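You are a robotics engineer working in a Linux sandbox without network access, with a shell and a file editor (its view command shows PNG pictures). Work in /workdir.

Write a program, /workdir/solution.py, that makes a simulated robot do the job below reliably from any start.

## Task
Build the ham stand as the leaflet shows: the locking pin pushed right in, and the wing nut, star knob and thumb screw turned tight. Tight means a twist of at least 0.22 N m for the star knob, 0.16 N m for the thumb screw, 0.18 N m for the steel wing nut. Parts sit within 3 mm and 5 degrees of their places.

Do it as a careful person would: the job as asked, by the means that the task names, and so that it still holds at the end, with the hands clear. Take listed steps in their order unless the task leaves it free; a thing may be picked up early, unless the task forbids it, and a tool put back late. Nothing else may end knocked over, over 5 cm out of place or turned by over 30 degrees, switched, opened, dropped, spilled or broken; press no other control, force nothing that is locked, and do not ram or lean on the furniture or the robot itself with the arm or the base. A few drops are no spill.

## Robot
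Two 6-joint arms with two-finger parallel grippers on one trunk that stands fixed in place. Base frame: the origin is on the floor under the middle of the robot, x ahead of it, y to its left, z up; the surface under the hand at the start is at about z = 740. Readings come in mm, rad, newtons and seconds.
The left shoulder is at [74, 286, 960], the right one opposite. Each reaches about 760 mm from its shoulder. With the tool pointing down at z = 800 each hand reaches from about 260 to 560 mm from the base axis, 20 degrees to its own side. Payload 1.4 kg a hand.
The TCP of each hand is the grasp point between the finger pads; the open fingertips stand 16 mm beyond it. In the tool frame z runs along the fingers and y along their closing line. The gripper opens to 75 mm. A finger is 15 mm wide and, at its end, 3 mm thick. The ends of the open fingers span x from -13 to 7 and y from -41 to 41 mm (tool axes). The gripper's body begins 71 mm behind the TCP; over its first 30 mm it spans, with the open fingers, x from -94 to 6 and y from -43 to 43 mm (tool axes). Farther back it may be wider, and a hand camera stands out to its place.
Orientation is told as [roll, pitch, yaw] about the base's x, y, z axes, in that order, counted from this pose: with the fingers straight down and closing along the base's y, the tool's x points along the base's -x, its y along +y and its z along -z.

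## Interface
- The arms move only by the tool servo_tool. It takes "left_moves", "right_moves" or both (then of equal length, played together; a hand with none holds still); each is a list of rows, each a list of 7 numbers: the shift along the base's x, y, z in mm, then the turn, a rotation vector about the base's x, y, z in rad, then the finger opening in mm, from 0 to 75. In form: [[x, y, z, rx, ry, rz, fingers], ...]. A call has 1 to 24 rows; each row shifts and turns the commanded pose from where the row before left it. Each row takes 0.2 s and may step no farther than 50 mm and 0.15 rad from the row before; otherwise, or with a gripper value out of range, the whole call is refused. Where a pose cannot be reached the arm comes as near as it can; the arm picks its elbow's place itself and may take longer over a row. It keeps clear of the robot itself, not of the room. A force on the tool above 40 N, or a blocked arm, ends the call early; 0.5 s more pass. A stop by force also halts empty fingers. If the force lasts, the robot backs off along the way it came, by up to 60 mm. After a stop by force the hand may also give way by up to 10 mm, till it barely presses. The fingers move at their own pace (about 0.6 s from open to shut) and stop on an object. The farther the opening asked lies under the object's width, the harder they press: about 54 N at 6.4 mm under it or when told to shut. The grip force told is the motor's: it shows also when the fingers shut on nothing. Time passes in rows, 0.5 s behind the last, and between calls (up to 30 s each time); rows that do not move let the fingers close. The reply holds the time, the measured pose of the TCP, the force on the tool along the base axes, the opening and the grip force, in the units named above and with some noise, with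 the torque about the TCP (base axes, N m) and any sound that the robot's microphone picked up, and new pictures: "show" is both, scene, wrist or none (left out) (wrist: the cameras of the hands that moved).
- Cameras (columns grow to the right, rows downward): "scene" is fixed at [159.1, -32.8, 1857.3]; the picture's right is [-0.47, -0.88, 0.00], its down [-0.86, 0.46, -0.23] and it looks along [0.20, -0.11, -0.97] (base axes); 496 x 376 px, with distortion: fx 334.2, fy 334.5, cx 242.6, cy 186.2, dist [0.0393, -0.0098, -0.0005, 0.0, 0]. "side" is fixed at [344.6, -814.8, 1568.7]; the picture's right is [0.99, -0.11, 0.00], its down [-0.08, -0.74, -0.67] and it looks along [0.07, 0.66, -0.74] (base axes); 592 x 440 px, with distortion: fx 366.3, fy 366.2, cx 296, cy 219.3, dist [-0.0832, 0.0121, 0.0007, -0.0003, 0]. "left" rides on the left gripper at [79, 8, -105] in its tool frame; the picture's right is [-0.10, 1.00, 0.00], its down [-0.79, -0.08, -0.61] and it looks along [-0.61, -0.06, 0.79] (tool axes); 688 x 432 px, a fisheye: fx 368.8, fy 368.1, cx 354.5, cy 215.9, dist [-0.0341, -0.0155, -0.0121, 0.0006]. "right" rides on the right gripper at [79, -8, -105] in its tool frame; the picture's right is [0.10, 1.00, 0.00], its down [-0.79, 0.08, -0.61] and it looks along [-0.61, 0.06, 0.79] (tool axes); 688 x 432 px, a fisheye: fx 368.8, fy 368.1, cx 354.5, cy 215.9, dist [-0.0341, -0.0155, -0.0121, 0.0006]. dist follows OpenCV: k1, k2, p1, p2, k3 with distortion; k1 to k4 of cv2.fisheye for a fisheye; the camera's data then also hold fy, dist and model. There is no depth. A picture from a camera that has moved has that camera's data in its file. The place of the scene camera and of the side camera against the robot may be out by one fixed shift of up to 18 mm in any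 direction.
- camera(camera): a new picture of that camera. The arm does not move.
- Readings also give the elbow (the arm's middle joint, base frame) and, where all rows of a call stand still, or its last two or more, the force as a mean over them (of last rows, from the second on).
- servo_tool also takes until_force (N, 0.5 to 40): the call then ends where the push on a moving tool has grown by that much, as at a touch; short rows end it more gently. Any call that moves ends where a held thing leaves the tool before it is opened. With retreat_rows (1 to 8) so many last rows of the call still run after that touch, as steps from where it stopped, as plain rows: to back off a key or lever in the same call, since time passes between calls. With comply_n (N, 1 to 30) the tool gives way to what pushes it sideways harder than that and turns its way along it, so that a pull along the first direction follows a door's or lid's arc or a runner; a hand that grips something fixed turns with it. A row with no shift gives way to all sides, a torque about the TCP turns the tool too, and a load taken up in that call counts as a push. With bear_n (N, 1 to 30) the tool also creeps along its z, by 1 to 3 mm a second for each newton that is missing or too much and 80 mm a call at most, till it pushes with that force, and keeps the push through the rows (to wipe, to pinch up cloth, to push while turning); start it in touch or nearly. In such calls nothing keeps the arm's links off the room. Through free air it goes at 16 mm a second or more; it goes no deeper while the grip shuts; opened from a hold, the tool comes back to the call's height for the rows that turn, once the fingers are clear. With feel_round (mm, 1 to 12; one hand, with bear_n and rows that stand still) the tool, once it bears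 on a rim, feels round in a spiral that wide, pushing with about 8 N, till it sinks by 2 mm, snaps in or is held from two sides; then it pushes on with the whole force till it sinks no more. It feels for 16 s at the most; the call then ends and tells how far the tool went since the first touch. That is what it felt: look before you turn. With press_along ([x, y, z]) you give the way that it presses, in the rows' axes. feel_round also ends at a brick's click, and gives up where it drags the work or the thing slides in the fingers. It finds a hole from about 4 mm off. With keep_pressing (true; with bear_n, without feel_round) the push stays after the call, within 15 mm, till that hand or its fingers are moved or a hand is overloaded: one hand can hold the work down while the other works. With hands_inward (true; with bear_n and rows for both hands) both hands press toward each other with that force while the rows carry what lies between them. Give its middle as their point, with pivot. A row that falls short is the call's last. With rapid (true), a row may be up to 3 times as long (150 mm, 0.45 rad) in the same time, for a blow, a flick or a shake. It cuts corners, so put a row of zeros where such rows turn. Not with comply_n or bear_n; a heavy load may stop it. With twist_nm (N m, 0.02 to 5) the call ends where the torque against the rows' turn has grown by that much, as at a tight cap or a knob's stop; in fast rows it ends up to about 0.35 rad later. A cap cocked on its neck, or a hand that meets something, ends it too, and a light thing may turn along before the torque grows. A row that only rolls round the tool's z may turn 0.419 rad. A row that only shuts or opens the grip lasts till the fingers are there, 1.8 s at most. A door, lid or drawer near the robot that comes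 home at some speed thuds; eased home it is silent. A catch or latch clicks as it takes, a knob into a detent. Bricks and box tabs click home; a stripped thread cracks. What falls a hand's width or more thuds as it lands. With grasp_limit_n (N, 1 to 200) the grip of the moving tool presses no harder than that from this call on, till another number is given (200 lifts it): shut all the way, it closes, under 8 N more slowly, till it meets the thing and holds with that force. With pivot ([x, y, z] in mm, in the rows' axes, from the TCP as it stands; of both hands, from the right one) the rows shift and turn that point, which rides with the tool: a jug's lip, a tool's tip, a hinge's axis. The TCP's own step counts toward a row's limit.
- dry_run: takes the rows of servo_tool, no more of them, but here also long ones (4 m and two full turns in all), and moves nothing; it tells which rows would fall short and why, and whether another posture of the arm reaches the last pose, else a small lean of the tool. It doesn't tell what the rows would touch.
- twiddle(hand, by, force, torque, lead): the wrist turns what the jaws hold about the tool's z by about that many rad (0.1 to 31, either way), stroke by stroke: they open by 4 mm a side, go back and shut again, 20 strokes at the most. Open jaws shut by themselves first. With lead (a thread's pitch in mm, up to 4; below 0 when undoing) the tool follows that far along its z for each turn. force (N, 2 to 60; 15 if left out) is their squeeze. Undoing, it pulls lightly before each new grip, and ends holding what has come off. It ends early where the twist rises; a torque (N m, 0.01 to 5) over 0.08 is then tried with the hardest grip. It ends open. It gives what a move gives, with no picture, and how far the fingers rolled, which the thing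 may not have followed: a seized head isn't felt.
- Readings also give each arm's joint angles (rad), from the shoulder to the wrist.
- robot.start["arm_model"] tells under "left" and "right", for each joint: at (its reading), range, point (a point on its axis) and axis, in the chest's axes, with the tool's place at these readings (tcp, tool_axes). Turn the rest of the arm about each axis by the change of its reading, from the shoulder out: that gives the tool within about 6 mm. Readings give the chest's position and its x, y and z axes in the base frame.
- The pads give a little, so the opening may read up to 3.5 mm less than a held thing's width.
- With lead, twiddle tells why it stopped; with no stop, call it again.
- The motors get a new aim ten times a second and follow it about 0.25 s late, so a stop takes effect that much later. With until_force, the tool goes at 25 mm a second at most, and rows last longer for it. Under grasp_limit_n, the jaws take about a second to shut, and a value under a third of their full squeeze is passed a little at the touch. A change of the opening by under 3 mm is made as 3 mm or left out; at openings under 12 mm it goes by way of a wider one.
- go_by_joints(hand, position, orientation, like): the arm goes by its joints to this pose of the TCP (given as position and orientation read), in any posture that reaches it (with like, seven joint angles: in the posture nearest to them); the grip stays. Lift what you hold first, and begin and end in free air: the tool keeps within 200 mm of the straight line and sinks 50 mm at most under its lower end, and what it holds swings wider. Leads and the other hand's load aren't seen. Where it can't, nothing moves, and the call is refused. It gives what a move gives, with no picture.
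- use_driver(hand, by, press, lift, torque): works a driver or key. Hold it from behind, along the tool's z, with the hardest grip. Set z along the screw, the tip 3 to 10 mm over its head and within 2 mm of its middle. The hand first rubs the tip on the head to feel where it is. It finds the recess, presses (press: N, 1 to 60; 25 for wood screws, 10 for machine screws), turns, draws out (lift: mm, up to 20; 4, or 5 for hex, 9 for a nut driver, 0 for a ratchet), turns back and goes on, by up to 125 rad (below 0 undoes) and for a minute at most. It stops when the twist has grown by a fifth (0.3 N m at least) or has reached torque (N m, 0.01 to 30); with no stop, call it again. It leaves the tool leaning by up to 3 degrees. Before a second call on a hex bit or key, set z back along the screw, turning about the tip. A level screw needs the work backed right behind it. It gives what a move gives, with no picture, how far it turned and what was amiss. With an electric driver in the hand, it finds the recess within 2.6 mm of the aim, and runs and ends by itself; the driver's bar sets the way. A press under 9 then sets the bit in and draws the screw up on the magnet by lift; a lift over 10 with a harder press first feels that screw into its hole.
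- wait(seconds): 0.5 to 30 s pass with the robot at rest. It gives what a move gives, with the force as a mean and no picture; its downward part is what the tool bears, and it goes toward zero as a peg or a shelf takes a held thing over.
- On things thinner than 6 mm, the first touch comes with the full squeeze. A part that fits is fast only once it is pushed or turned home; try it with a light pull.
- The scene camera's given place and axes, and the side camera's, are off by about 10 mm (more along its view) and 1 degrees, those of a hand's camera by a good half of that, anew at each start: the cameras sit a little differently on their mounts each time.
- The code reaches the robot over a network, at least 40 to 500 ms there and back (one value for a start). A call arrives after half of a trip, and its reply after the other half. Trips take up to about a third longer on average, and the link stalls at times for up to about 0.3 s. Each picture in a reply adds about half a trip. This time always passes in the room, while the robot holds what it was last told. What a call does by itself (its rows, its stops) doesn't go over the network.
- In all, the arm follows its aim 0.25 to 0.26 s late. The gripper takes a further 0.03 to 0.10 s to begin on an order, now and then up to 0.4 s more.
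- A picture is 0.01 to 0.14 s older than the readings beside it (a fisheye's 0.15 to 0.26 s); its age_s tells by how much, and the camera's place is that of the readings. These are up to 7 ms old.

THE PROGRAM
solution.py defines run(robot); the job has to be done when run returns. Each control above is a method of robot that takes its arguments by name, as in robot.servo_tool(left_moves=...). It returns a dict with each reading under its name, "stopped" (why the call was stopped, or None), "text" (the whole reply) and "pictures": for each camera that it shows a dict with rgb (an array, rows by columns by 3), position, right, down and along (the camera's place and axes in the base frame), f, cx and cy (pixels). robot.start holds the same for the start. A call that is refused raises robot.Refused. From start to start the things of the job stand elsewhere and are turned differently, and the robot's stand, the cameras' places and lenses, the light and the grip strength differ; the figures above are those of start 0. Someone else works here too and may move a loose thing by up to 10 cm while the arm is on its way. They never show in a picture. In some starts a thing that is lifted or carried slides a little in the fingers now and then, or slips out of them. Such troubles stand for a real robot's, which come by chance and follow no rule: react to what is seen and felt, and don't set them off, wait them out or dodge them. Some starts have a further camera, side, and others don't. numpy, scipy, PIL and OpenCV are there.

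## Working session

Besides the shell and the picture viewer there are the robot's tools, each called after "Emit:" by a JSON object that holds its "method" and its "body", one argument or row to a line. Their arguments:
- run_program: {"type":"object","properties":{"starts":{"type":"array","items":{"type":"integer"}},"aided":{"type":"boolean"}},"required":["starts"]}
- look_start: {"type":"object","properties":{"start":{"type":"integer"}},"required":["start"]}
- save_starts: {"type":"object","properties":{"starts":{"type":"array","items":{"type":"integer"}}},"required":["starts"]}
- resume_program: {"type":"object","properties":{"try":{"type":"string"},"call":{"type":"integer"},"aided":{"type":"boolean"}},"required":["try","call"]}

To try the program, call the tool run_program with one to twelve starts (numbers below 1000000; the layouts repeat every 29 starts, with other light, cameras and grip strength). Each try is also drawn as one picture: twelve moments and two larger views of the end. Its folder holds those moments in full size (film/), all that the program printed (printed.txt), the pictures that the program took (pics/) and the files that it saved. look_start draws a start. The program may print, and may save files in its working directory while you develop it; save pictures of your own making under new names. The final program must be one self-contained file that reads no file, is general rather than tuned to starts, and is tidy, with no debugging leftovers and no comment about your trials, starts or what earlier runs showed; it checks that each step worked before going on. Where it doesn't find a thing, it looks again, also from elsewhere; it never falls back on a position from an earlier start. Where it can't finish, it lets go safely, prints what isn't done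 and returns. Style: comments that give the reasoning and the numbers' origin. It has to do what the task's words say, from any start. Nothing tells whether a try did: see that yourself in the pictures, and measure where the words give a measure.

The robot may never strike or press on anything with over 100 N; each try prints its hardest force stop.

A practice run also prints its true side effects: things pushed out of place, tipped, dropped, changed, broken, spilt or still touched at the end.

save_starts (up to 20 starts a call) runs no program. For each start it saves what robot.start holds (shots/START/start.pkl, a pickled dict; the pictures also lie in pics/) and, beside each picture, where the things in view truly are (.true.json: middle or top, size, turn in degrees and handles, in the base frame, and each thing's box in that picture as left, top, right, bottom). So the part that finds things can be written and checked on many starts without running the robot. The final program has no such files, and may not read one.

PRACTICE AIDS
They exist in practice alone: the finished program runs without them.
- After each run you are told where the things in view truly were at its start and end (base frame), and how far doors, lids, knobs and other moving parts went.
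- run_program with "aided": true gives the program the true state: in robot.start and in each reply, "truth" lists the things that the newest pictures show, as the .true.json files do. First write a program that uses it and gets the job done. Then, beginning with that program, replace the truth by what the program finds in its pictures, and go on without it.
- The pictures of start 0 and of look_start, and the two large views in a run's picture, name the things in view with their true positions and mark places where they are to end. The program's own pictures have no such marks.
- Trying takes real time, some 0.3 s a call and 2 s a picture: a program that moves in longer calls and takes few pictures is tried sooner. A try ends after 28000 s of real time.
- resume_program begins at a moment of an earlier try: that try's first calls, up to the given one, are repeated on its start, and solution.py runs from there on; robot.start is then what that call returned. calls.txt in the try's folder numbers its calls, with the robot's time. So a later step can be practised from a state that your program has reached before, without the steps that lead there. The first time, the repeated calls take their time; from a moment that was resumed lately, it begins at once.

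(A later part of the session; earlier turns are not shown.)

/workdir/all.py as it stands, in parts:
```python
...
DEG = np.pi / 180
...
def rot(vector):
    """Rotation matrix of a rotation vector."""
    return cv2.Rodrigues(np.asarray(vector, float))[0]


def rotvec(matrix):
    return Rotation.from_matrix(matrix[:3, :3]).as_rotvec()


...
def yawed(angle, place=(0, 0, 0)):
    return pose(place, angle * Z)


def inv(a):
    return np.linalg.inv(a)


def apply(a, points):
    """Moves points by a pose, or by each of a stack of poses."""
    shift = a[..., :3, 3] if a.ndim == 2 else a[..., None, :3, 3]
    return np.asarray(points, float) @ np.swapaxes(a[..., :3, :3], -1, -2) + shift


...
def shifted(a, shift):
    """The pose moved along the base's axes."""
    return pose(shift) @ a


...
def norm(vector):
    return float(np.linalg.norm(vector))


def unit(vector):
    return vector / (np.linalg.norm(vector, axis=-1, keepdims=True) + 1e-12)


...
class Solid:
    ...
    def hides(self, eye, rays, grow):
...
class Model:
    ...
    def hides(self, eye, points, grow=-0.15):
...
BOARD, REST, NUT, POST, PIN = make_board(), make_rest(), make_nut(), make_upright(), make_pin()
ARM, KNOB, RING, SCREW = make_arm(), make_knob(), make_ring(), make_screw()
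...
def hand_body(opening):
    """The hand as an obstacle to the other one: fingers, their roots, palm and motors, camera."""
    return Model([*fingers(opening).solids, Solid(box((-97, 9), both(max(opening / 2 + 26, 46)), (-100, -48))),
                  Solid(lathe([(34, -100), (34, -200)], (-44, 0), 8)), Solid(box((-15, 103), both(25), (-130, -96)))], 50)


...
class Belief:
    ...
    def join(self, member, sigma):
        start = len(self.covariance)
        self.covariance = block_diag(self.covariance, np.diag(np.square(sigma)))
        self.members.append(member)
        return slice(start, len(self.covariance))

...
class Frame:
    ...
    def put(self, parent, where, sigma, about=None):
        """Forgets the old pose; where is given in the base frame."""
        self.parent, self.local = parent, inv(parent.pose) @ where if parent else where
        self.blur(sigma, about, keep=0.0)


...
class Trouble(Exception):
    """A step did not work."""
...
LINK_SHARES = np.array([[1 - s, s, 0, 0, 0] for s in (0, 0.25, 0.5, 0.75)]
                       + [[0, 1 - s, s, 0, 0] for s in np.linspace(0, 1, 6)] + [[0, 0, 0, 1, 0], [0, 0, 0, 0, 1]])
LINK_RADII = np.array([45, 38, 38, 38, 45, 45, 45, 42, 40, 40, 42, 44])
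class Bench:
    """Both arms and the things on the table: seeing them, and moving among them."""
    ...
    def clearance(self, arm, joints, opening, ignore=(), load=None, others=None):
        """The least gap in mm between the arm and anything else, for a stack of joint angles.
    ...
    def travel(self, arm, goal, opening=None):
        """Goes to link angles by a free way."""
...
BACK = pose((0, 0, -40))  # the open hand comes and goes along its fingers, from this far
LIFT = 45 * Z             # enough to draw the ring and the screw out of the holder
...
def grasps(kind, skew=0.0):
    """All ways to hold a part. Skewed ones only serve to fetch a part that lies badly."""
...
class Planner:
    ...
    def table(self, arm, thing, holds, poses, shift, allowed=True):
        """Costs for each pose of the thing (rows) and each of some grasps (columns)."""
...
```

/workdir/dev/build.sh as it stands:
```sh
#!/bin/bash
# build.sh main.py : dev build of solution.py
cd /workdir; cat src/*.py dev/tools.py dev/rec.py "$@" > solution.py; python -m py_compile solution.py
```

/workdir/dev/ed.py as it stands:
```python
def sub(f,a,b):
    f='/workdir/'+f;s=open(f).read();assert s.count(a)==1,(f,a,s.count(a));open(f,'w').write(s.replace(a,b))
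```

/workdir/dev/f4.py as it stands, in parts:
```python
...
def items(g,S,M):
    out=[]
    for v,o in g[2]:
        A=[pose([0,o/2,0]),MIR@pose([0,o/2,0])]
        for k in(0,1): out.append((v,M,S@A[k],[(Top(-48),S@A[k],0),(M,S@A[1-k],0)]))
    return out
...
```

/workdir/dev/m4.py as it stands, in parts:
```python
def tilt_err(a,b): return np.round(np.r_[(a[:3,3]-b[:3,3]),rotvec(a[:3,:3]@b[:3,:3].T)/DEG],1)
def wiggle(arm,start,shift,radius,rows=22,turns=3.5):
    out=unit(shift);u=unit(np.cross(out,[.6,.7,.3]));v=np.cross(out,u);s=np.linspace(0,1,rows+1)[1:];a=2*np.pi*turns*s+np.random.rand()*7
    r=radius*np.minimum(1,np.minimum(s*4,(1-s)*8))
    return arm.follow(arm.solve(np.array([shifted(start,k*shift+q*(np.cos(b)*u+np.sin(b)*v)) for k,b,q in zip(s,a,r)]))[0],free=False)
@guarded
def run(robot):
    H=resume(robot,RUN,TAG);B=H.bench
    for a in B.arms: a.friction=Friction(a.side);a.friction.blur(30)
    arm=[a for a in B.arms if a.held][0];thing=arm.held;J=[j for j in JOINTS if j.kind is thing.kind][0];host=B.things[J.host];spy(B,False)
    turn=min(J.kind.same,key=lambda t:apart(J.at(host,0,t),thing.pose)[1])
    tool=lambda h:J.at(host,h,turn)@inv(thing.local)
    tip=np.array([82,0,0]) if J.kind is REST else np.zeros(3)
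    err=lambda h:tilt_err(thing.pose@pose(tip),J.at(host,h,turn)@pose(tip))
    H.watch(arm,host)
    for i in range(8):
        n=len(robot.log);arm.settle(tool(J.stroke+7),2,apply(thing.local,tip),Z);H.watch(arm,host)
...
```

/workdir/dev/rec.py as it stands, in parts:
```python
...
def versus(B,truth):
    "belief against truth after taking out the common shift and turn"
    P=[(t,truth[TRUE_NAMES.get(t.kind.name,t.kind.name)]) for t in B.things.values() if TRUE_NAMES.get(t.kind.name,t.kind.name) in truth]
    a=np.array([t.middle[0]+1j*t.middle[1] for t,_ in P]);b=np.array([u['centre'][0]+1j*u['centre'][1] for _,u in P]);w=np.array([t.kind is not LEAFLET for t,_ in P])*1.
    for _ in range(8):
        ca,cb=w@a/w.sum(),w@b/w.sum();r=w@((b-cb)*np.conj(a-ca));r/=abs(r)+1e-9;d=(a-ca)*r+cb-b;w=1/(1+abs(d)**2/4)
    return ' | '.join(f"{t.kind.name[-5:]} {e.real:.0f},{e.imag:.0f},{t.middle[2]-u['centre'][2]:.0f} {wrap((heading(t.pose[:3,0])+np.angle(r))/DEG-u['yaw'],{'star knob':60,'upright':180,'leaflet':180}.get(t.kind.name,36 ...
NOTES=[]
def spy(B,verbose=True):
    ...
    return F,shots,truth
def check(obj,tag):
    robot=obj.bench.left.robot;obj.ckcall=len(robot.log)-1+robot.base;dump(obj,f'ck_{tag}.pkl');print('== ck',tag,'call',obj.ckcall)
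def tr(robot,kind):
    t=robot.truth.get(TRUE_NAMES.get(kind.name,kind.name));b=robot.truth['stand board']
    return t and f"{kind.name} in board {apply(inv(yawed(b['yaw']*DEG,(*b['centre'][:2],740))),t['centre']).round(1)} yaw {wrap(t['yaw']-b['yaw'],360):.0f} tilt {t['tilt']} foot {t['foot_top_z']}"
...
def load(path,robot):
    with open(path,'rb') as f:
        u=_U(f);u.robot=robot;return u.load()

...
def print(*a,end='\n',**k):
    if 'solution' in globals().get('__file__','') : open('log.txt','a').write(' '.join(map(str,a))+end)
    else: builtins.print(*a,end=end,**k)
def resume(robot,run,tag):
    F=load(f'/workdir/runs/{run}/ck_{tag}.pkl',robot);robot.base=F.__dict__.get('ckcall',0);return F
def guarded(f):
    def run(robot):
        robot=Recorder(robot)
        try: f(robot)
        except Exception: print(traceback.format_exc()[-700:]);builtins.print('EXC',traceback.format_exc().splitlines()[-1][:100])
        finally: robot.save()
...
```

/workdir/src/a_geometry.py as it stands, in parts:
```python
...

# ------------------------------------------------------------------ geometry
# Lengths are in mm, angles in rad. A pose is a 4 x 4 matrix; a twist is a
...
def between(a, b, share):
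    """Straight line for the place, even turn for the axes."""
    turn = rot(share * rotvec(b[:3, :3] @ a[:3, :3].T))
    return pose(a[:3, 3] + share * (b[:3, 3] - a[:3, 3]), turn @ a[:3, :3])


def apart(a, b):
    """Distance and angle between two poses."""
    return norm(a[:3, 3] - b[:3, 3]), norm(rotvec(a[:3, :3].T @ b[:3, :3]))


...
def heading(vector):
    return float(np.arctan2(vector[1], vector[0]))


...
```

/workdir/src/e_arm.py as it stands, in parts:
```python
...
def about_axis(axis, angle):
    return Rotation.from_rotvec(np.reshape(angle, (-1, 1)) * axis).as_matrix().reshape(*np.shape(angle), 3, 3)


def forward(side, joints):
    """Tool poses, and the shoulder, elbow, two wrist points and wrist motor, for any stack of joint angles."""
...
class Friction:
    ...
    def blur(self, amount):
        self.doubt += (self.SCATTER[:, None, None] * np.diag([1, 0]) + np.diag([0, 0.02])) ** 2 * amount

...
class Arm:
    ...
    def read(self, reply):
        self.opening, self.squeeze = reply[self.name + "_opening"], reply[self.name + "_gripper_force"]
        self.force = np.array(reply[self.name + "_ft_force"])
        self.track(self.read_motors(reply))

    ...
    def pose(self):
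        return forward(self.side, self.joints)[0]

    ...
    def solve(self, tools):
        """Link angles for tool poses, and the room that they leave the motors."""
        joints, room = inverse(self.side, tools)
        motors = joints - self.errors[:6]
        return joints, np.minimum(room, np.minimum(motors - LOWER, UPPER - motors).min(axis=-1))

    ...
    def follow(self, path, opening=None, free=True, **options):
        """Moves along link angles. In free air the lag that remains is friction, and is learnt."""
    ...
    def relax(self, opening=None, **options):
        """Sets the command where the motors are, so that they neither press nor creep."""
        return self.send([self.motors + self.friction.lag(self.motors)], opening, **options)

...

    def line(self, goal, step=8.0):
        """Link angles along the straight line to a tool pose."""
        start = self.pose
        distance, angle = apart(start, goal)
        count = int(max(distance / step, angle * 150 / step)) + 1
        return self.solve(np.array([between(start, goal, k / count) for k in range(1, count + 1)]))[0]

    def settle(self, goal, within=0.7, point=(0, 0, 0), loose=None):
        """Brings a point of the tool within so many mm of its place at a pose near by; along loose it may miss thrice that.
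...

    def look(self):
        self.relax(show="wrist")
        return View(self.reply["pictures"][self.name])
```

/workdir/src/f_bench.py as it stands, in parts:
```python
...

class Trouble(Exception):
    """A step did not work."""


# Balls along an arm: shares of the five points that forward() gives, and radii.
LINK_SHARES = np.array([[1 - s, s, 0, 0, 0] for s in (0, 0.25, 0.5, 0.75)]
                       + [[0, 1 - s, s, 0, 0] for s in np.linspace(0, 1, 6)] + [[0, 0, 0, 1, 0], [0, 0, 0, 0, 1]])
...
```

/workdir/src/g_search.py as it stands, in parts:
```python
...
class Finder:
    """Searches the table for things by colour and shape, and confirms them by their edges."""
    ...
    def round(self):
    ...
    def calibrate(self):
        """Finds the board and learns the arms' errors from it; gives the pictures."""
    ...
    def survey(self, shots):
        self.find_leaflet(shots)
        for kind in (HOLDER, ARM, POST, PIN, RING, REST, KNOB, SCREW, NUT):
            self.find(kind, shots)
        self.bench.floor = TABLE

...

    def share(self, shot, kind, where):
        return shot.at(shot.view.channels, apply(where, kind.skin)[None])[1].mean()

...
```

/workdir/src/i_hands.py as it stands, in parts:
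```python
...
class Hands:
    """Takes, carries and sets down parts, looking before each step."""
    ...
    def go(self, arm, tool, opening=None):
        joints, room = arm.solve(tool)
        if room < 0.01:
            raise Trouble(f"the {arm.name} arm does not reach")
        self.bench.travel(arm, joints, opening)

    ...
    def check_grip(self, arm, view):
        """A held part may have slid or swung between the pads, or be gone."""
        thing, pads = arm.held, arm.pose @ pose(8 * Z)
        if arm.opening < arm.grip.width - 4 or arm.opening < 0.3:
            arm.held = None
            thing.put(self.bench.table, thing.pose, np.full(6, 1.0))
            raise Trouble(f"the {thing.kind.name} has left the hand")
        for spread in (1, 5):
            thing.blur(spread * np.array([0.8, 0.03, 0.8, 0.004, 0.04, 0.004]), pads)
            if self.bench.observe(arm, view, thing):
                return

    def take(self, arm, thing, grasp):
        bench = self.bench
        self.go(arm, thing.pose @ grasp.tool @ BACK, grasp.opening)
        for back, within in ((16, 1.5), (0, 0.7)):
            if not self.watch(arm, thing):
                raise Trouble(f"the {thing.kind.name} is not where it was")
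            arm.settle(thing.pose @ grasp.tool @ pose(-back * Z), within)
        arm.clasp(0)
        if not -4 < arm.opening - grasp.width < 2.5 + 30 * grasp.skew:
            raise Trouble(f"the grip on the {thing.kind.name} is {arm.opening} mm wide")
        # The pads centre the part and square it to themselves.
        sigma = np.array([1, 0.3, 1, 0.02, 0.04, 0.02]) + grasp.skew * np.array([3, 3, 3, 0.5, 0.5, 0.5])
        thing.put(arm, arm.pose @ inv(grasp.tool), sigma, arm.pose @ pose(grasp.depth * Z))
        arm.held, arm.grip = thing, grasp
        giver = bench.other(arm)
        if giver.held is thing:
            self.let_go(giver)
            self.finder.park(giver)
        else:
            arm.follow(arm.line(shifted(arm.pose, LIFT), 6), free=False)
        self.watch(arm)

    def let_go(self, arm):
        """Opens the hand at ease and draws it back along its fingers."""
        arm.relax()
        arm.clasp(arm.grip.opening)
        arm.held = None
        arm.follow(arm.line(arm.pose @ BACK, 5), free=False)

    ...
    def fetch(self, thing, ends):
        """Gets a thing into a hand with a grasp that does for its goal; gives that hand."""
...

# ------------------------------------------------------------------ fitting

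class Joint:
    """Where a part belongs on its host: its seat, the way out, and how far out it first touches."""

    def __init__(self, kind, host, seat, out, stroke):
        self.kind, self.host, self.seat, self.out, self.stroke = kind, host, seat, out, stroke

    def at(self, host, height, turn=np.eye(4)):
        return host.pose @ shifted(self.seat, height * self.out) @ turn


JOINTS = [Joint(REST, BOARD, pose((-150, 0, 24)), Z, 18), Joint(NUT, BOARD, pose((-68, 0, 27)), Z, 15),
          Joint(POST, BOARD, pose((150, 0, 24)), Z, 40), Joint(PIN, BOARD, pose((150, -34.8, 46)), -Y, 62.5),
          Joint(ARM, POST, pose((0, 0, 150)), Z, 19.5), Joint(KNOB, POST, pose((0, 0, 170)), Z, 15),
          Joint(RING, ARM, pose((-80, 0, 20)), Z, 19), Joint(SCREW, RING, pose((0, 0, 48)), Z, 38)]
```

```bash
cd /workdir/dev; python - <<'EOF'
from ed import sub
f='src/g_search.py'
sub(f,'''    def share(self, shot, kind, where):''','''    def viewpoints(self, arm, points, used=(), rise=55 * DEG, ignore=(), room=25):
        """(cost, link angles) of the best place for a camera to see some points from, if there is one.

        It is near, about rise above level, and far in angle from the camera places already used.
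        """
        bench, rng, count, middle = self.bench, self.bench.rng, 3000, np.mean(points, axis=0)
        high, around = rng.normal(rise, 0.3, count).clip(0.1, 1.5), rng.uniform(0, 2 * np.pi, count)
        ways = np.column_stack([np.cos(high) * np.cos(around), np.cos(high) * np.sin(around), np.sin(high)])
        least = 130 + 1.2 * np.linalg.norm(points - middle, axis=1).max()
        distance = least + rng.exponential(60, count)
        right = unit(np.cross(ways, rng.normal(size=(count, 3))))
        cameras = np.tile(np.eye(4), (count, 1, 1))
        # The part of the picture that the fingers leave free lies 17 degrees above its centre.
        cameras[:, :3, :3] = np.stack([right, np.cross(right, ways), -ways], axis=-1) @ rot(-17 * DEG * X)
        cameras[:, :3, 3] = middle + ways * distance[:, None]
        joints, reach = arm.solve(cameras @ inv(arm.camera.local))
        costs = (distance - least) / 60 + 2 * abs(high - rise) + 0.05 / reach.clip(0.01) + 0.3 * abs(joints - arm.joints).max(axis=1)
        for place in used:
            costs += 4 * (ways @ unit(place - middle)).clip(0) ** 4
        order = [k for k in np.argsort(costs) if reach[k] > 0.08][:80]
        other = bench.other(arm)
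        screens = [(thing.model, thing.pose) for thing in bench.things.values() if thing not in ignore]
        screens.append((hand_body(round(other.opening)), other.pose))
        links, best = LINK_SHARES @ forward(other.side, other.joints)[1], (np.inf, None)
        for k, gap in zip(order, bench.clearance(arm, joints[order], 0) if order else ()):
            if gap > room and costs[k] < best[0]:
                eye = cameras[k, :3, 3]
                hidden = np.any([model.hides(apply(inv(where), eye), apply(inv(where), points)) for model, where in screens], axis=0)
                behind = (cdist(np.linspace(eye, middle, 12), links) < LINK_RADII).any()
                best = min(best, (costs[k] + 8 * max(hidden.mean(), behind), joints[k]), key=lambda entry: entry[0])
        return best

    def share(self, shot, kind, where):''')
s=open('/workdir/src/i_hands.py').read();a=s.index('\n\n# ------------------------------------------------------------------ fitting')
open('/workdir/src/i_hands.py','w').write(s[:a])
sub('src/i_hands.py','''            arm.settle(thing.pose @ grasp.tool @ pose(-back * Z), within)''','''            arm.settle(thing.pose @ grasp.tool @ pose(-back * Z), within, grasp.depth * Z)''')
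sub('src/i_hands.py','((16, 1.5), (0, 0.7))','((16, 2), (0, 1))')
sub('src/i_hands.py','''        arm.held, arm.grip = thing, grasp
''','''        arm.held, arm.grip = thing, grasp
        arm.friction.blur(20)
''')
sub('src/i_hands.py','''        arm.held = None
        arm.follow(arm.line(arm.pose @ BACK, 5), free=False)''','''        arm.held = None
        arm.friction.blur(20)
        arm.follow(arm.line(arm.pose @ BACK, 5))''')
sub('src/i_hands.py','arm.follow(arm.line(shifted(arm.pose, LIFT), 6), free=False)','arm.follow(arm.line(shifted(arm.pose, LIFT), 6))')
sub('src/e_arm.py','''    def look(self):''','''    def wiggle(self, start, shift, radius):
        """Goes slowly along a line in small circles, so that what meets a rim lightly slips into its hole."""
        across = unit(np.cross(shift, X if abs(unit(shift)[2]) > 0.5 else Z))
        shares = np.linspace(0, 1, 23)[1:]
        radii = radius * np.minimum(1, np.minimum(4 * shares, 8 * (1 - shares)))
        circles = about_axis(unit(shift), 22 * shares + np.random.uniform(0, 2 * np.pi)) @ across * radii[:, None]
        return self.follow(self.solve(np.array([shifted(start, share * shift + aside)
                                                for share, aside in zip(shares, circles)]))[0], free=False)

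    def look(self):''')
open('/workdir/src/j_fitting.py','w').write('''

# ------------------------------------------------------------------ fitting

class Joint:
    """Where a part belongs on its host.

    seat is its pose there, out the way out, stroke how far out it first
    meets the host, and tip the point of it that does.
    """

    def __init__(self, kind, host, seat, stroke, out=Z, tip=(0, 0, 0)):
        self.kind, self.host, self.seat, self.stroke, self.out, self.tip = kind, host, pose(seat), stroke, out, np.array(tip)


JOINTS = [Joint(REST, BOARD, (-150, 0, 24), 18, tip=(82, 0, 0)),
          Joint(NUT, BOARD, (-68, 0, 27), 15),
          Joint(POST, BOARD, (150, 0, 24), 40),
          Joint(PIN, BOARD, (150, -34.8, 46), 62.5, -Y, tip=(0, 62.5, 0)),
          Joint(ARM, POST, (0, 0, 150), 19.5),
          Joint(KNOB, POST, (0, 0, 170), 15),
          Joint(RING, ARM, (-80, 0, 20), 19, tip=(0, 0, -19)),
          Joint(SCREW, RING, (0, 0, 48), 38)]


class Fitting:
    """Puts one part onto its host."""

    def __init__(self, hands, joint):
        self.hands, self.finder, self.bench, self.joint = hands, hands.finder, hands.bench, joint
        self.thing, self.host = self.bench.things[joint.kind], self.bench.things[joint.host]
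        self.arm, self.helper, self.turn = None, None, np.eye(4)

    @property
    def out(self):
        return self.host.pose[:3, :3] @ self.joint.out

    def place(self, height, turn=None):
        return self.host.pose @ shifted(self.joint.seat, height * self.joint.out) @ (self.turn if turn is None else turn)

    def tool(self, height):
        return self.place(height) @ inv(self.thing.local)

    def offset(self):
        """How far the part's tip is out of its seat, and how far aside."""
        miss = apply(self.thing.pose, self.joint.tip) - apply(self.place(0), self.joint.tip)
        return miss @ self.out, norm(np.cross(miss, self.out))

    def bring(self):
        """Fetches the part and holds it over its place."""
        joint, planner, holds = self.joint, self.hands.planner, grasps(self.joint.kind)
        seats = [self.place(0, turn) for turn in joint.kind.same]
        tables = {arm: planner.table(arm, self.thing, holds, seats, self.out * (joint.stroke + 20)) for arm in self.bench.arms}
        self.arm = self.hands.fetch(self.thing, {arm: costs.min(axis=0) for arm, costs in tables.items()})
        self.turn = joint.kind.same[tables[self.arm][:, holds.index(self.arm.grip)].argmin()]
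        self.hands.go(self.arm, self.tool(joint.stroke + 20))

    def call_helper(self):
        """The other hand's camera looks on from the side."""
        helper, mouth = self.bench.other(self.arm), apply(self.place(self.joint.stroke), self.joint.tip)
        points = np.vstack([apply(self.thing.pose, self.joint.kind.skin), apply(self.host.pose, self.joint.host.skin)])
        points = points[np.linalg.norm(points - mouth, axis=1) < 60]
        cost, joints = self.finder.viewpoints(helper, points, [self.arm.camera.pose[:3, 3]], 30 * DEG, (self.thing, self.host), 45)
        self.helper = None
        if joints is not None:
            with contextlib.suppress(Trouble):
                self.bench.travel(helper, joints, 0)
                self.helper = helper

    def watch(self):
        self.hands.watch(self.arm, self.host)
        if self.helper:
            self.hands.watch(self.helper, self.host, self.thing)

    def aim(self, gap, within):
        self.arm.settle(self.tool(self.joint.stroke + gap), within, apply(self.thing.local, self.joint.tip), self.out)

    def enter(self, depth):
        """Gets the part's tip at least so deep onto its host."""
        arm, stroke = self.arm, self.joint.stroke
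        for attempt in range(7):
            self.aim(8, 2)
            self.watch()
            self.aim(3, 0.8)
            # The arm is soft: 6 mm too far press with about 2 N.
            arm.wiggle(self.tool(stroke + 2), -(depth + 6) * self.out, 2 + 0.4 * attempt)
            self.watch()
            height, aside = self.offset()
            print('enter', attempt, round(height - stroke, 1), round(aside, 1))
            if height < stroke - depth and aside < 2.5:
                return
            arm.follow(arm.line(self.tool(stroke + 8), 3))
        raise Trouble(f"the {self.joint.kind.name} does not go on")

    def sink(self, lowest=0.0):
        """Leads the part on to its seat, backing off a little where it catches."""
        caught = 0
        while caught < 5:
            height = self.offset()[0]
            aim = max(height - 12, lowest - 4)
            self.arm.wiggle(self.tool(height + bool(caught)), (aim - height) * self.out, 1 + 0.5 * caught)
            if aim < lowest or self.offset()[0] > aim + 4:
                self.watch()
                print('sink', caught, np.round(self.offset(), 1))
                if self.offset()[0] < lowest + 1.2:
                    return
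                caught += self.offset()[0] > height - 2
        raise Trouble(f"the {self.joint.kind.name} does not go home")

    def release(self, height=0.0):
        self.arm.relax()
        self.thing.put(self.host, self.place(height), [0.4, 0.4, 0.4, 0.008, 0.008, 0.008])
        self.hands.let_go(self.arm)
        self.watch_free()

    def watch_free(self):
        for arm in filter(None, (self.arm, self.helper)):
            self.hands.watch(arm, self.host, self.thing)
''')
open('/workdir/dev/m6.py','w').write('''
def tilt_err(a,b): return np.round(np.r_[(a[:3,3]-b[:3,3]),rotvec(a[:3,:3]@b[:3,:3].T)/DEG],1)
def which(robot):
    c=np.array(robot.truth['stand board']['centre'][:2])
    for k in range(29):
        F,shots,truth=load(glob.glob(f'/workdir/runs/02[678]_start{k}/shots.pkl')[0],robot)
        if norm(np.array(truth['stand board']['centre'][:2])-c)<1: return k
@guarded
def run(robot):
    B=Bench(robot);F=Finder(B);H=Hands(F)
    F.survey(F.calibrate());print(versus(B,robot.truth));check(H,'survey');spy(B,False)
    for k in (0,1):
        J=JOINTS[k];W=Fitting(H,J);W.bring();W.call_helper();check(W,f'hover{k}')
        if k==1: break
        W.enter(2.5);W.sink();W.release();print('free',tilt_err(W.thing.pose,W.place(0)),tr(robot,J.kind));check(H,f'done{k}')
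''')
EOF
./build.sh dev/m6.py
```

```text
(no output)
```

Emit:
{"method": "run_program", "body": {
  "starts": [13,20,3],
  "aided": true
}}

```text
start 13: the program ran to its end; ended at 315 s after 131 calls; force stops 0; side effects: none; picture: runs/029_start13/film.png
truly, at the start (base frame, mm): stand board middle [483.0, -39.0, 772.0], turned -101.0 degrees; spiked rest middle [366.0, 333.0, 765.0], turned 14.0 degrees; upright middle [740.0, 240.0, 832.0], turned -100.0 degrees; locking pin middle [304.0, -95.0, 751.0], turned 5.0 degrees; wooden arm middle [466.0, -438.0, 750.0], turned -175.0 degrees; hoof ring middle [541.0, 321.0, 818.0], turned -93.0 degrees; steel wing nut middle [312.0, -11.0, 747.0], turned -110.0 degrees; star knob middle [422.0, -320.0, 751.0], turned -101.0 degrees; thumb screw middle [532.0, 200.0, 748.0], turned 82.0 degrees; pine holder middle [541.0, 326.0, 762.0], turned -93.0 degrees
truly, at the end (base frame, mm): stand board middle [483.0, -39.0, 772.0], turned -101.0 degrees; spiked rest middle [504.0, 74.0, 789.0], turned -101.0 degrees; upright middle [740.0, 240.0, 832.0], turned -100.0 degrees; locking pin middle [304.0, -95.0, 751.0], turned 5.0 degrees; wooden arm middle [466.0, -438.0, 750.0], turned -175.0 degrees; hoof ring middle [541.0, 321.0, 818.0], turned -93.0 degrees; steel wing nut middle [342.0, 381.0, 747.0], turned -145.0 degrees; star knob middle [422.0, -320.0, 751.0], turned -101.0 degrees; thumb screw middle [532.0, 200.0, 748.0], turned 82.0 degrees; pine holder middle [541.0, 326.0, 762.0], turned -93.0 degrees
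EXC <run_path>.Trouble: the wing nut is not where it was

start 20: the program ran to its end; ended at 314 s after 92 calls; force stops 0; side effects: jamonero rest is still touched; picture: runs/029_start20/film.png
truly, at the start (base frame, mm): stand board middle [474.0, -22.0, 772.0], turned -99.0 degrees; spiked rest middle [353.0, 296.0, 765.0], turned 143.0 degrees; upright middle [622.0, 102.0, 832.0], turned -94.0 degrees; locking pin middle [304.0, -347.0, 751.0], turned 87.0 degrees; wooden arm middle [463.0, -449.0, 750.0], turned 123.0 degrees; hoof ring middle [510.0, 363.0, 818.0], turned -100.0 degrees; steel wing nut middle [291.0, 99.0, 747.0], turned -57.0 degrees; star knob middle [370.0, -406.0, 751.0], turned -103.0 degrees; thumb screw middle [628.0, 201.0, 748.0], turned 12.0 degrees; pine holder middle [510.0, 368.0, 762.0], turned -100.0 degrees
truly, at the end (base frame, mm): stand board middle [474.0, -22.0, 772.0], turned -99.0 degrees; spiked rest middle [492.0, 91.0, 789.0], turned -99.0 degrees; upright middle [622.0, 102.0, 832.0], turned -94.0 degrees; locking pin middle [304.0, -347.0, 751.0], turned 87.0 degrees; wooden arm middle [463.0, -449.0, 750.0], turned 123.0 degrees; hoof ring middle [510.0, 363.0, 818.0], turned -100.0 degrees; steel wing nut middle [291.0, 99.0, 747.0], turned -57.0 degrees; star knob middle [370.0, -406.0, 751.0], turned -103.0 degrees; thumb screw middle [628.0, 201.0, 748.0], turned 12.0 degrees; pine holder middle [510.0, 368.0, 762.0], turned -100.0 degrees; leaflet middle [791.0, -39.0, 873.0], turned -94.0 degrees
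EXC <run_path>.Trouble: the spiked rest does not go home

start 3: the program ran to its end; ended at 306 s after 107 calls; force stops 0; side effects: jamonero nut is still touched; jamonero nut does not stay where it was left; picture: runs/029_start3/film.png
truly, at the start (base frame, mm): stand board middle [419.0, -87.0, 772.0], turned -89.0 degrees; spiked rest middle [297.0, 373.0, 765.0], turned 109.0 degrees; upright middle [517.0, 404.0, 832.0], turned -123.0 degrees; locking pin middle [293.0, -328.0, 751.0], turned 163.0 degrees; wooden arm middle [585.0, -402.0, 750.0], turned -101.0 degrees; hoof ring middle [442.0, 259.0, 818.0], turned -91.0 degrees; steel wing nut middle [295.0, -99.0, 747.0], turned -139.0 degrees; star knob middle [456.0, -363.0, 751.0], turned 128.0 degrees; thumb screw middle [547.0, 155.0, 748.0], turned 176.0 degrees; pine holder middle [442.0, 264.0, 762.0], turned -91.0 degrees; leaflet middle [722.0, -101.0, 873.0], turned -88.0 degrees
truly, at the end (base frame, mm): stand board middle [419.0, -87.0, 772.0], turned -89.0 degrees; spiked rest middle [418.0, 29.0, 789.0], turned -89.0 degrees; upright middle [517.0, 404.0, 832.0], turned -123.0 degrees; locking pin middle [293.0, -328.0, 751.0], turned 163.0 degrees; wooden arm middle [585.0, -402.0, 750.0], turned -101.0 degrees; hoof ring middle [442.0, 259.0, 818.0], turned -91.0 degrees; steel wing nut middle [417.0, -20.0, 812.0], turned 91.0 degrees; star knob middle [456.0, -363.0, 751.0], turned 128.0 degrees; thumb screw middle [547.0, 155.0, 748.0], turned 176.0 degrees; pine holder middle [442.0, 264.0, 762.0], turned -91.0 degrees; leaflet middle [722.0, -101.0, 873.0], turned -88.0 degrees
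```

```bash
cd /workdir; tail -n 30 runs/029*/log.txt | cut -c1-260
```

```text
==> runs/029_start13/log.txt <==
board 1,-0,3 0 | aflet -0,4,4 2 | older -1,-0,0 0 | n arm -1,-2,0 -0 | right 1,1,0 0 | g pin 0,1,-0 -1 |  ring -1,-1,0 1 |  rest -0,-1,0 -0 |  knob -1,-1,0 -28 | screw 1,0,0 -0 | g nut 1,1,-0 1 n=11
== ck survey call 52
== ck hover0 call 75
enter 0 -4.7 0.7
sink 0 [0.5 1.1]
free [-0.1 -0.3  0.1 -0.1 -0.1 -0.1] spiked rest in board [-114.9   -0.9   49. ] yaw 0 tilt 0 foot [764.0, 814.0]
== ck done0 call 100
f(robot)
         ~^^^^^^^
  File "solution.py", line 1959, in run
    J=JOINTS[k];W=Fitting(H,J);W.bring();W.call_helper();check(W,f'hover{k}')
                               ~~~~~~~^^
  File "solution.py", line 1751, in bring
    self.arm = self.hands.fetch(self.thing, {arm: costs.min(axis=0) for arm, costs in tables.items()})
               ~~~~~~~~~~~~~~~~^^^^^^^^^^^^^^^^^^^^^^^^^^^^^^^^^^^^^^^^^^^^^^^^^^^^^^^^^^^^^^^^^^^^^^^
  File "solution.py", line 1688, in fetch
    self.take(arm, thing, grasp)
    ~~~~~~~~~^^^^^^^^^^^^^^^^^^^
  File "solution.py", line 1640, in take
    raise Trouble(f"the {thing.kind.name} is not where it was")
<run_path>.Trouble: the wing nut is not where it was

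calls 132 pics 0 real 193 robot 136 clock 315.1

==> runs/029_start20/log.txt <==
board -0,-0,3 -0 | aflet -6,3,4 2 | older 2,2,0 -0 | n arm -0,-2,0 0 | right 2,1,0 88 | g pin -2,-1,-0 1 |  ring 0,1,0 -0 |  rest -1,0,0 0 |  knob 1,-2,0 28 | screw 2,2,0 -0 | g nut -0,-0,-0 0 n=11
== ck survey call 56
== ck hover0 call 72
enter 0 -5.3 0.7
sink 0 [1.5 0.8]
sink 0 [1.4 0.2]
sink 1 [1.6 1.2]
sink 2 [1.5 0.3]
sink 3 [1.5 0.7]
sink 4 [1.4 0.1]
Traceback (most recent call last):
  File "solution.py", line 1943, in run
    try: f(robot)
         ~^^^^^^^
  File "solution.py", line 1961, in run
    W.enter(2.5);W.sink();W.release();print('free',tilt_err(W.thing.pose,W.place(0)),tr(robot,J.kind));check(H,f'done{k}')
                 ~~~~~~^^
  File "solution.py", line 1805, in sink
    raise Trouble(f"the {self.joint.kind.name} does not go home")
<run_path>.Trouble: the spiked rest does not go home

calls 93 pics 0 real 186 robot 129 clock 314.0

==> runs/029_start3/log.txt <==
board 0,-0,3 -0 | aflet -0,5,4 2 | older 1,0,0 0 | n arm -2,-1,0 0 | right -0,0,0 -0 | g pin 0,-2,-0 1 |  ring -0,2,0 -0 |  rest -0,1,0 0 |  knob -3,-3,0 -29 | screw 1,0,0 2 | g nut 1,-0,-0 -0 n=11
== ck survey call 58
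== ck hover0 call 73
enter 0 -6.5 0.9
sink 0 [0.4 1.1]
free [ 0.6  0.2 -0.1 -0.2  0.2 -0. ] spiked rest in board [-116.    1.   49.] yaw 0 tilt 0 foot [764.0, 814.0]
== ck done0 call 93
== ck hover1 call 107
calls 108 pics 0 real 183 robot 124 clock 305.8
```

```bash
cd /workdir/dev; python - <<'EOF'
from ed import sub
sub('src/j_fitting.py','if self.offset()[0] < lowest + 1.2:','if self.offset()[0] < lowest + 2.2:')
sub('dev/rec.py',"except Exception: print(traceback.format_exc()[-700:]);","except Exception as e: print(' < '.join(f'{t.name}:{t.lineno}' for t in traceback.extract_tb(e.__traceback__)[::-1]),repr(e));")
sub('dev/rec.py',"def check(obj,tag):","def tilt_err(a,b): return np.round(np.r_[(a[:3,3]-b[:3,3]),rotvec(a[:3,:3]@b[:3,:3].T)/DEG],1)\ndef check(obj,tag):")
s=open('m6.py').read();s=s[s.index('@guarded'):];open('m6.py','w').write(s)
open('m7.py','w').write('''
@guarded
def run(robot):
    W=resume(robot,'029_start3','hover1');B=W.bench;spy(B,False);arm=W.arm
    print(arm.name,'grip',arm.grip.tool.round(2)[:3].tolist(),arm.joints,W.helper and W.helper.name)
    st=W.joint.stroke
    def rep(tag):
        k=W.offset();W.watch();print(tag,len(robot.log)-1,np.round(k,1),np.round(W.offset(),1),tilt_err(W.thing.pose,W.place(0))[3:],arm.force,robot.last[arm.name+'_torque'],' '.join(n[4].split(':')[1].split(' d')[0] for n in NOTES[-4:]))
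    rep('hover');W.aim(8,2);rep('8');W.aim(3,.8);rep('3')
    arm.wiggle(W.tool(st+2),-8*W.out,2);rep('wig')
    h=W.offset()[0];T0=W.turn
    for a in (-30,-60,-90):
        path=[]
        for b in np.linspace(a+30,a,5)[1:]:
            W.turn=T0@yawed(b*DEG);path.append(arm.solve(W.tool(h-4))[0])
        print(arm.solve(W.tool(h))[1]);arm.follow(path,free=False);rep(a)
    print(tr(robot,NUT))
''')
EOF
./build.sh dev/m7.py
```

```text
(no output)
```

Emit:
{"method": "resume_program", "body": {
  "try": "029_start3",
  "call": 107,
  "aided": true
}}

```text
start 3: the program ran to its end; ended at 333 s after 16 calls; force stops 1, the hardest at 41 N; side effects: jamonero nut is still touched; picture: runs/030_start3/film.png
truly, at the start (base frame, mm): stand board middle [419.0, -87.0, 772.0], turned -89.0 degrees; spiked rest middle [297.0, 373.0, 765.0], turned 109.0 degrees; upright middle [517.0, 404.0, 832.0], turned -123.0 degrees; locking pin middle [293.0, -328.0, 751.0], turned 163.0 degrees; wooden arm middle [585.0, -402.0, 750.0], turned -101.0 degrees; hoof ring middle [442.0, 259.0, 818.0], turned -91.0 degrees; steel wing nut middle [295.0, -99.0, 747.0], turned -139.0 degrees; star knob middle [456.0, -363.0, 751.0], turned 128.0 degrees; thumb screw middle [547.0, 155.0, 748.0], turned 176.0 degrees; pine holder middle [442.0, 264.0, 762.0], turned -91.0 degrees; leaflet middle [722.0, -101.0, 873.0], turned -88.0 degrees
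truly, at the end (base frame, mm): stand board middle [451.0, -61.0, 772.0], turned -94.0 degrees; spiked rest middle [458.0, 53.0, 789.0], turned -93.0 degrees; upright middle [517.0, 404.0, 832.0], turned -123.0 degrees; locking pin middle [293.0, -328.0, 751.0], turned 163.0 degrees; wooden arm middle [585.0, -402.0, 750.0], turned -101.0 degrees; hoof ring middle [442.0, 259.0, 818.0], turned -91.0 degrees; steel wing nut middle [455.0, 7.0, 784.0], turned 34.0 degrees; star knob middle [456.0, -363.0, 751.0], turned 128.0 degrees; thumb screw middle [550.0, 155.0, 748.0], turned 177.0 degrees; pine holder middle [442.0, 264.0, 762.0], turned -91.0 degrees; leaflet middle [722.0, -101.0, 873.0], turned -88.0 degrees
```

```bash
cd /workdir; cat runs/030*/log.txt | cut -c1-260; cat runs/030*/printed.txt | tail -5; ls runs/030*
```

```text
right grip [[0.0, 1.0, 0.0, 0.0], [0.5, 0.0, -0.87, 10.39], [-0.87, 0.0, -0.5, 21.0]] [ 0.884  0.51   2.219 -0.438  2.3    0.537] None
hover 1 [32.1  2.2] [35.   2.2] [ 0.6 -1.8  1.1] [ 0.8  0.6 -0.5] [0.0, 0.0, 0.05]  nut 0.64/62/2 oard 0.64/282/16
8 4 [22.5  1.5] [22.7  1.1] [ 0.  -1.4  1.3] [-0.2  0.6 -0.9] [-0.04, 0.03, -0.01]  nut 0.64/62/2 oard 0.64/282/16  nut 0.65/62/1 oard 0.62/306/5
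3 8 [18.2  0.3] [17.9  0.4] [-0.  -0.8 -0.5] [-0.8  0.6 -0.4] [-0.06, -0.01, -0.03]  nut 0.65/62/1 oard 0.62/306/5  nut 0.68/72/0 oard 0.61/339/5
wig 10 [9.4 1. ] [9.9 1.5] [ 0.1 -0.5 -0.2] [ 0.3 -0.3 -0.3] [-0.02, -0.01, -0.02]  nut 0.68/72/0 oard 0.61/339/5  nut 0.64/72/0 oard 0.64/335/4
0.41359787788339064
-30 12 [6.6 0.7] [6.5 0.5] [-0.6 -0.3  0.9] [ 1.8  0.4 -1.1] [-0.09, 0.12, 0.03]  nut 0.64/72/0 oard 0.64/335/4  nut 0.65/72/0 oard 0.61/383/6
-0.2880233654847435
-60 14 [ 3.5 27.2] [ 4.8 26.5] [1.  1.5 8.9] [-0.1  2.9  3.6] [0.18, 0.1, -0.04] oard 0.61/383/6  nut 0.89/6/3  nut 0.95/6/0 oard 0.33/231/4
-1.158910471922173
  [15] STOP stopped in row 8 (right hand): the force on the tool passed its limit at 41 N (the readings are from after the stop); the commanded pose is now the me
-90 16 [ 3.7 44.6] [ 6.7 44.6] [ 9.8  2.2 35.9] [-0.1 -2.5 -0.4] [-0.01, 0.22, 0.03]  nut 0.95/6/0 oard 0.33/231/4  nut 0.59/49/3 oard 0.16/188/0
wing nut in board [-68.1  -0.8  44. ] yaw 128 tilt 0 foot [773.0, 794.0]
calls 17 pics 0 real 22 robot 21 clock 332.8
calls.txt
film
film.png
log.txt
notes.pkl
pics
printed.txt
rec.pkl
solution.py
```

```bash
cd /workdir/dev; python - <<'EOF'
from ed import sub
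sub('src/e_arm.py','''    def line(self, goal, step=8.0):
        """Link angles along the straight line to a tool pose."""
        start = self.pose
        distance, angle = apart(start, goal)
        count = int(max(distance / step, angle * 150 / step)) + 1
        return self.solve(np.array([between(start, goal, k / count) for k in range(1, count + 1)]))[0]
''','''    def through(self, tools):
        """Link angles through some tool poses, which must all be in reach."""
        joints, room = self.solve(np.array(tools))
        if room.min() < min(-0.01, self.solve(self.pose)[1] - 0.01):
            raise Trouble(f"the {self.name} arm does not reach")
        return joints

    def line(self, goal, step=8.0):
        """Link angles along the straight line to a tool pose."""
        start = self.pose
        distance, angle = apart(start, goal)
        count = int(max(distance / step, angle * 150 / step)) + 1
        return self.through([between(start, goal, k / count) for k in range(1, count + 1)])
''')
sub('src/e_arm.py','''        return self.follow(self.solve(np.array([shifted(start, share * shift + aside)
                                                for share, aside in zip(shares, circles)]))[0], free=False)''','''        self.follow(self.through([shifted(start, share * shift + aside) for share, aside in zip(shares, circles)]), free=False)''')
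sub('src/f_bench.py','''class Trouble(Exception):
    """A step did not work."""


''','')
sub('src/a_geometry.py','''# ------------------------------------------------------------------ geometry''','''
class Trouble(Exception):
    """A step did not work."""


# ------------------------------------------------------------------ geometry''')
open('/workdir/src/k_threads.py','w').write('''

# ------------------------------------------------------------------ threads

class Screwing:
    """Turns a part down its thread, stroke by stroke. Its angle counts from its host's x; it falls as the part tightens."""

    STEP = 5 * DEG

    def __init__(self, fitting):
        self.fitting, self.bench, self.thing = fitting, fitting.bench, fitting.thing
        kind = self.thing.kind
        # Grips from above or aside on the part's widest level, which leave the open fingers free to go round it.
        self.holds = [grasp for grasp in grasps(kind) if grasp.depth == 5 and grasp.tool[2, 2] < 0.01
                      and abs(apply(grasp.tool, 5 * Z)[2] - kind.pinches[0][0][2]) < 1]
        self.opening = round(2 * np.hypot(*kind.skin.T[:2]).max() + 14)

    def state(self):
        """The part's height and angle."""
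        local = inv(self.fitting.place(0, np.eye(4))) @ self.thing.pose
        return local[2, 3], heading(local[:3, 0])

    def tool(self, height, angle, grasp):
        return self.fitting.place(height, yawed(angle)) @ grasp.tool

    def runs(self, arm):
        """For each grip, how far the arm can turn the part from where it is."""
        height, angle = self.state()
        tools, runs = np.array([grasp.tool for grasp in self.holds]), np.zeros(len(self.holds))
        going = np.arange(len(self.holds))
        for turn in np.arange(0, 215 * DEG, self.STEP):
            joints, room = arm.solve(self.fitting.place(height, yawed(angle - turn)) @ tools[going])
            going, joints = going[room > 0.06], joints[room > 0.06]
            if len(going):
                going = going[self.bench.clearance(arm, joints, self.opening, (self.thing, self.bench.other(arm))) > 2]
            if not len(going):
                break
            runs[going] = turn
        return runs
''')
open('m7.py','w').write('''
@guarded
def run(robot):
    W=resume(robot,'029_start3','hover1');B=W.bench;spy(B,False);arm=W.arm;H=W.hands
    st=W.joint.stroke
    def rep(tag):
        k=W.offset();W.watch();print(tag,len(robot.log)-1,np.round(k,1),np.round(W.offset(),1),tilt_err(W.thing.pose,W.place(0))[3:],arm.force,robot.last[arm.name+'_torque'],' '.join(n[4].split(':')[1].split(' d')[0] for n in NOTES[-2:]))
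    W.enter(3)
    for i in range(3):
        h=W.offset()[0];arm.wiggle(W.tool(h),-8*W.out,1);rep('sink');print(tr(robot,NUT))
    W.release(W.offset()[0]);print(tr(robot,NUT),W.offset())
    S=Screwing(W);print(S.state());check(W,'on1')
    for a in B.arms:
        r=S.runs(a);print(a.name,[(round(np.arccos(-S.holds[k].tool[2,2])/DEG),round(r[k]/DEG)) for k in np.argsort(-r)[:6]])
''')
EOF
./build.sh dev/m7.py
```

```text
(no output)
```

Emit:
{"method": "resume_program", "body": {
  "try": "029_start3",
  "call": 107,
  "aided": true
}}

```text
start 3: the program ran to its end; ended at 361 s after 29 calls; force stops 0; side effects: none; picture: runs/031_start3/film.png
truly, at the start (base frame, mm): stand board middle [419.0, -87.0, 772.0], turned -89.0 degrees; spiked rest middle [297.0, 373.0, 765.0], turned 109.0 degrees; upright middle [517.0, 404.0, 832.0], turned -123.0 degrees; locking pin middle [293.0, -328.0, 751.0], turned 163.0 degrees; wooden arm middle [585.0, -402.0, 750.0], turned -101.0 degrees; hoof ring middle [442.0, 259.0, 818.0], turned -91.0 degrees; steel wing nut middle [295.0, -99.0, 747.0], turned -139.0 degrees; star knob middle [456.0, -363.0, 751.0], turned 128.0 degrees; thumb screw middle [547.0, 155.0, 748.0], turned 176.0 degrees; pine holder middle [442.0, 264.0, 762.0], turned -91.0 degrees; leaflet middle [722.0, -101.0, 873.0], turned -88.0 degrees
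truly, at the end (base frame, mm): stand board middle [419.0, -87.0, 772.0], turned -89.0 degrees; spiked rest middle [418.0, 29.0, 789.0], turned -89.0 degrees; upright middle [517.0, 404.0, 832.0], turned -123.0 degrees; locking pin middle [293.0, -328.0, 751.0], turned 163.0 degrees; wooden arm middle [585.0, -402.0, 750.0], turned -101.0 degrees; hoof ring middle [442.0, 259.0, 818.0], turned -91.0 degrees; steel wing nut middle [418.0, -19.0, 784.0], turned 89.0 degrees; star knob middle [456.0, -363.0, 751.0], turned 128.0 degrees; thumb screw middle [547.0, 155.0, 748.0], turned 176.0 degrees; pine holder middle [442.0, 264.0, 762.0], turned -91.0 degrees; leaflet middle [722.0, -101.0, 873.0], turned -88.0 degrees
```

```bash
cd /workdir; cat runs/031*/log.txt | cut -c1-260; head -3 runs/031*/calls.txt; tail -2 runs/031*/calls.txt | cut -c1-200
```

```text
enter 0 -0.5 5.0
enter 1 -6.2 0.5
sink 20 [6.  1.1] [6.4 1.4] [-0.4 -1.3 -0.2] [-4.6 -2.5  3.9] [0.21, 0.08, 0.02]  nut 0.64/78/0 oard 0.64/318/3
wing nut in board [-68.    0.2  44. ] yaw 178 tilt 0 foot [773.0, 794.0]
sink 22 [5.5 1.2] [6.4 1.6] [-0.3 -1.3 -0.4] [-3.7 -1.7  3.9] [0.15, 0.11, -0.04]  nut 0.62/78/0 oard 0.65/319/3
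wing nut in board [-68.    0.2  44. ] yaw 177 tilt 0 foot [773.0, 794.0]
sink 24 [5.4 1.1] [6.4 1.7] [-0.3 -1.2 -0.3] [-4.  -0.8  3.2] [0.22, 0.04, 0.02]  nut 0.64/78/0 oard 0.65/320/4
wing nut in board [-68.    0.2  44. ] yaw 178 tilt 0 foot [773.0, 794.0]
wing nut in board [-68.    0.2  44. ] yaw 178 tilt 0 foot [773.0, 794.0] (np.float64(6.228066981849999), 0.05901042599063323)
(np.float64(6.22806698185002), -3.141571122937649)
== ck on1 call 136
left [(8, 155), (23, 150), (15, 150), (30, 145), (52, 130), (38, 60)]
right [(0, 80), (7, 80), (15, 75), (8, 75), (23, 70), (30, 65)]
calls 30 pics 0 real 34 robot 33 clock 361.2
1 4.0 s servo_tool
2 6.4 s servo_tool
3 7.2 s servo_tool
135 360.4 s servo_tool
136 361.2 s servo_tool
```

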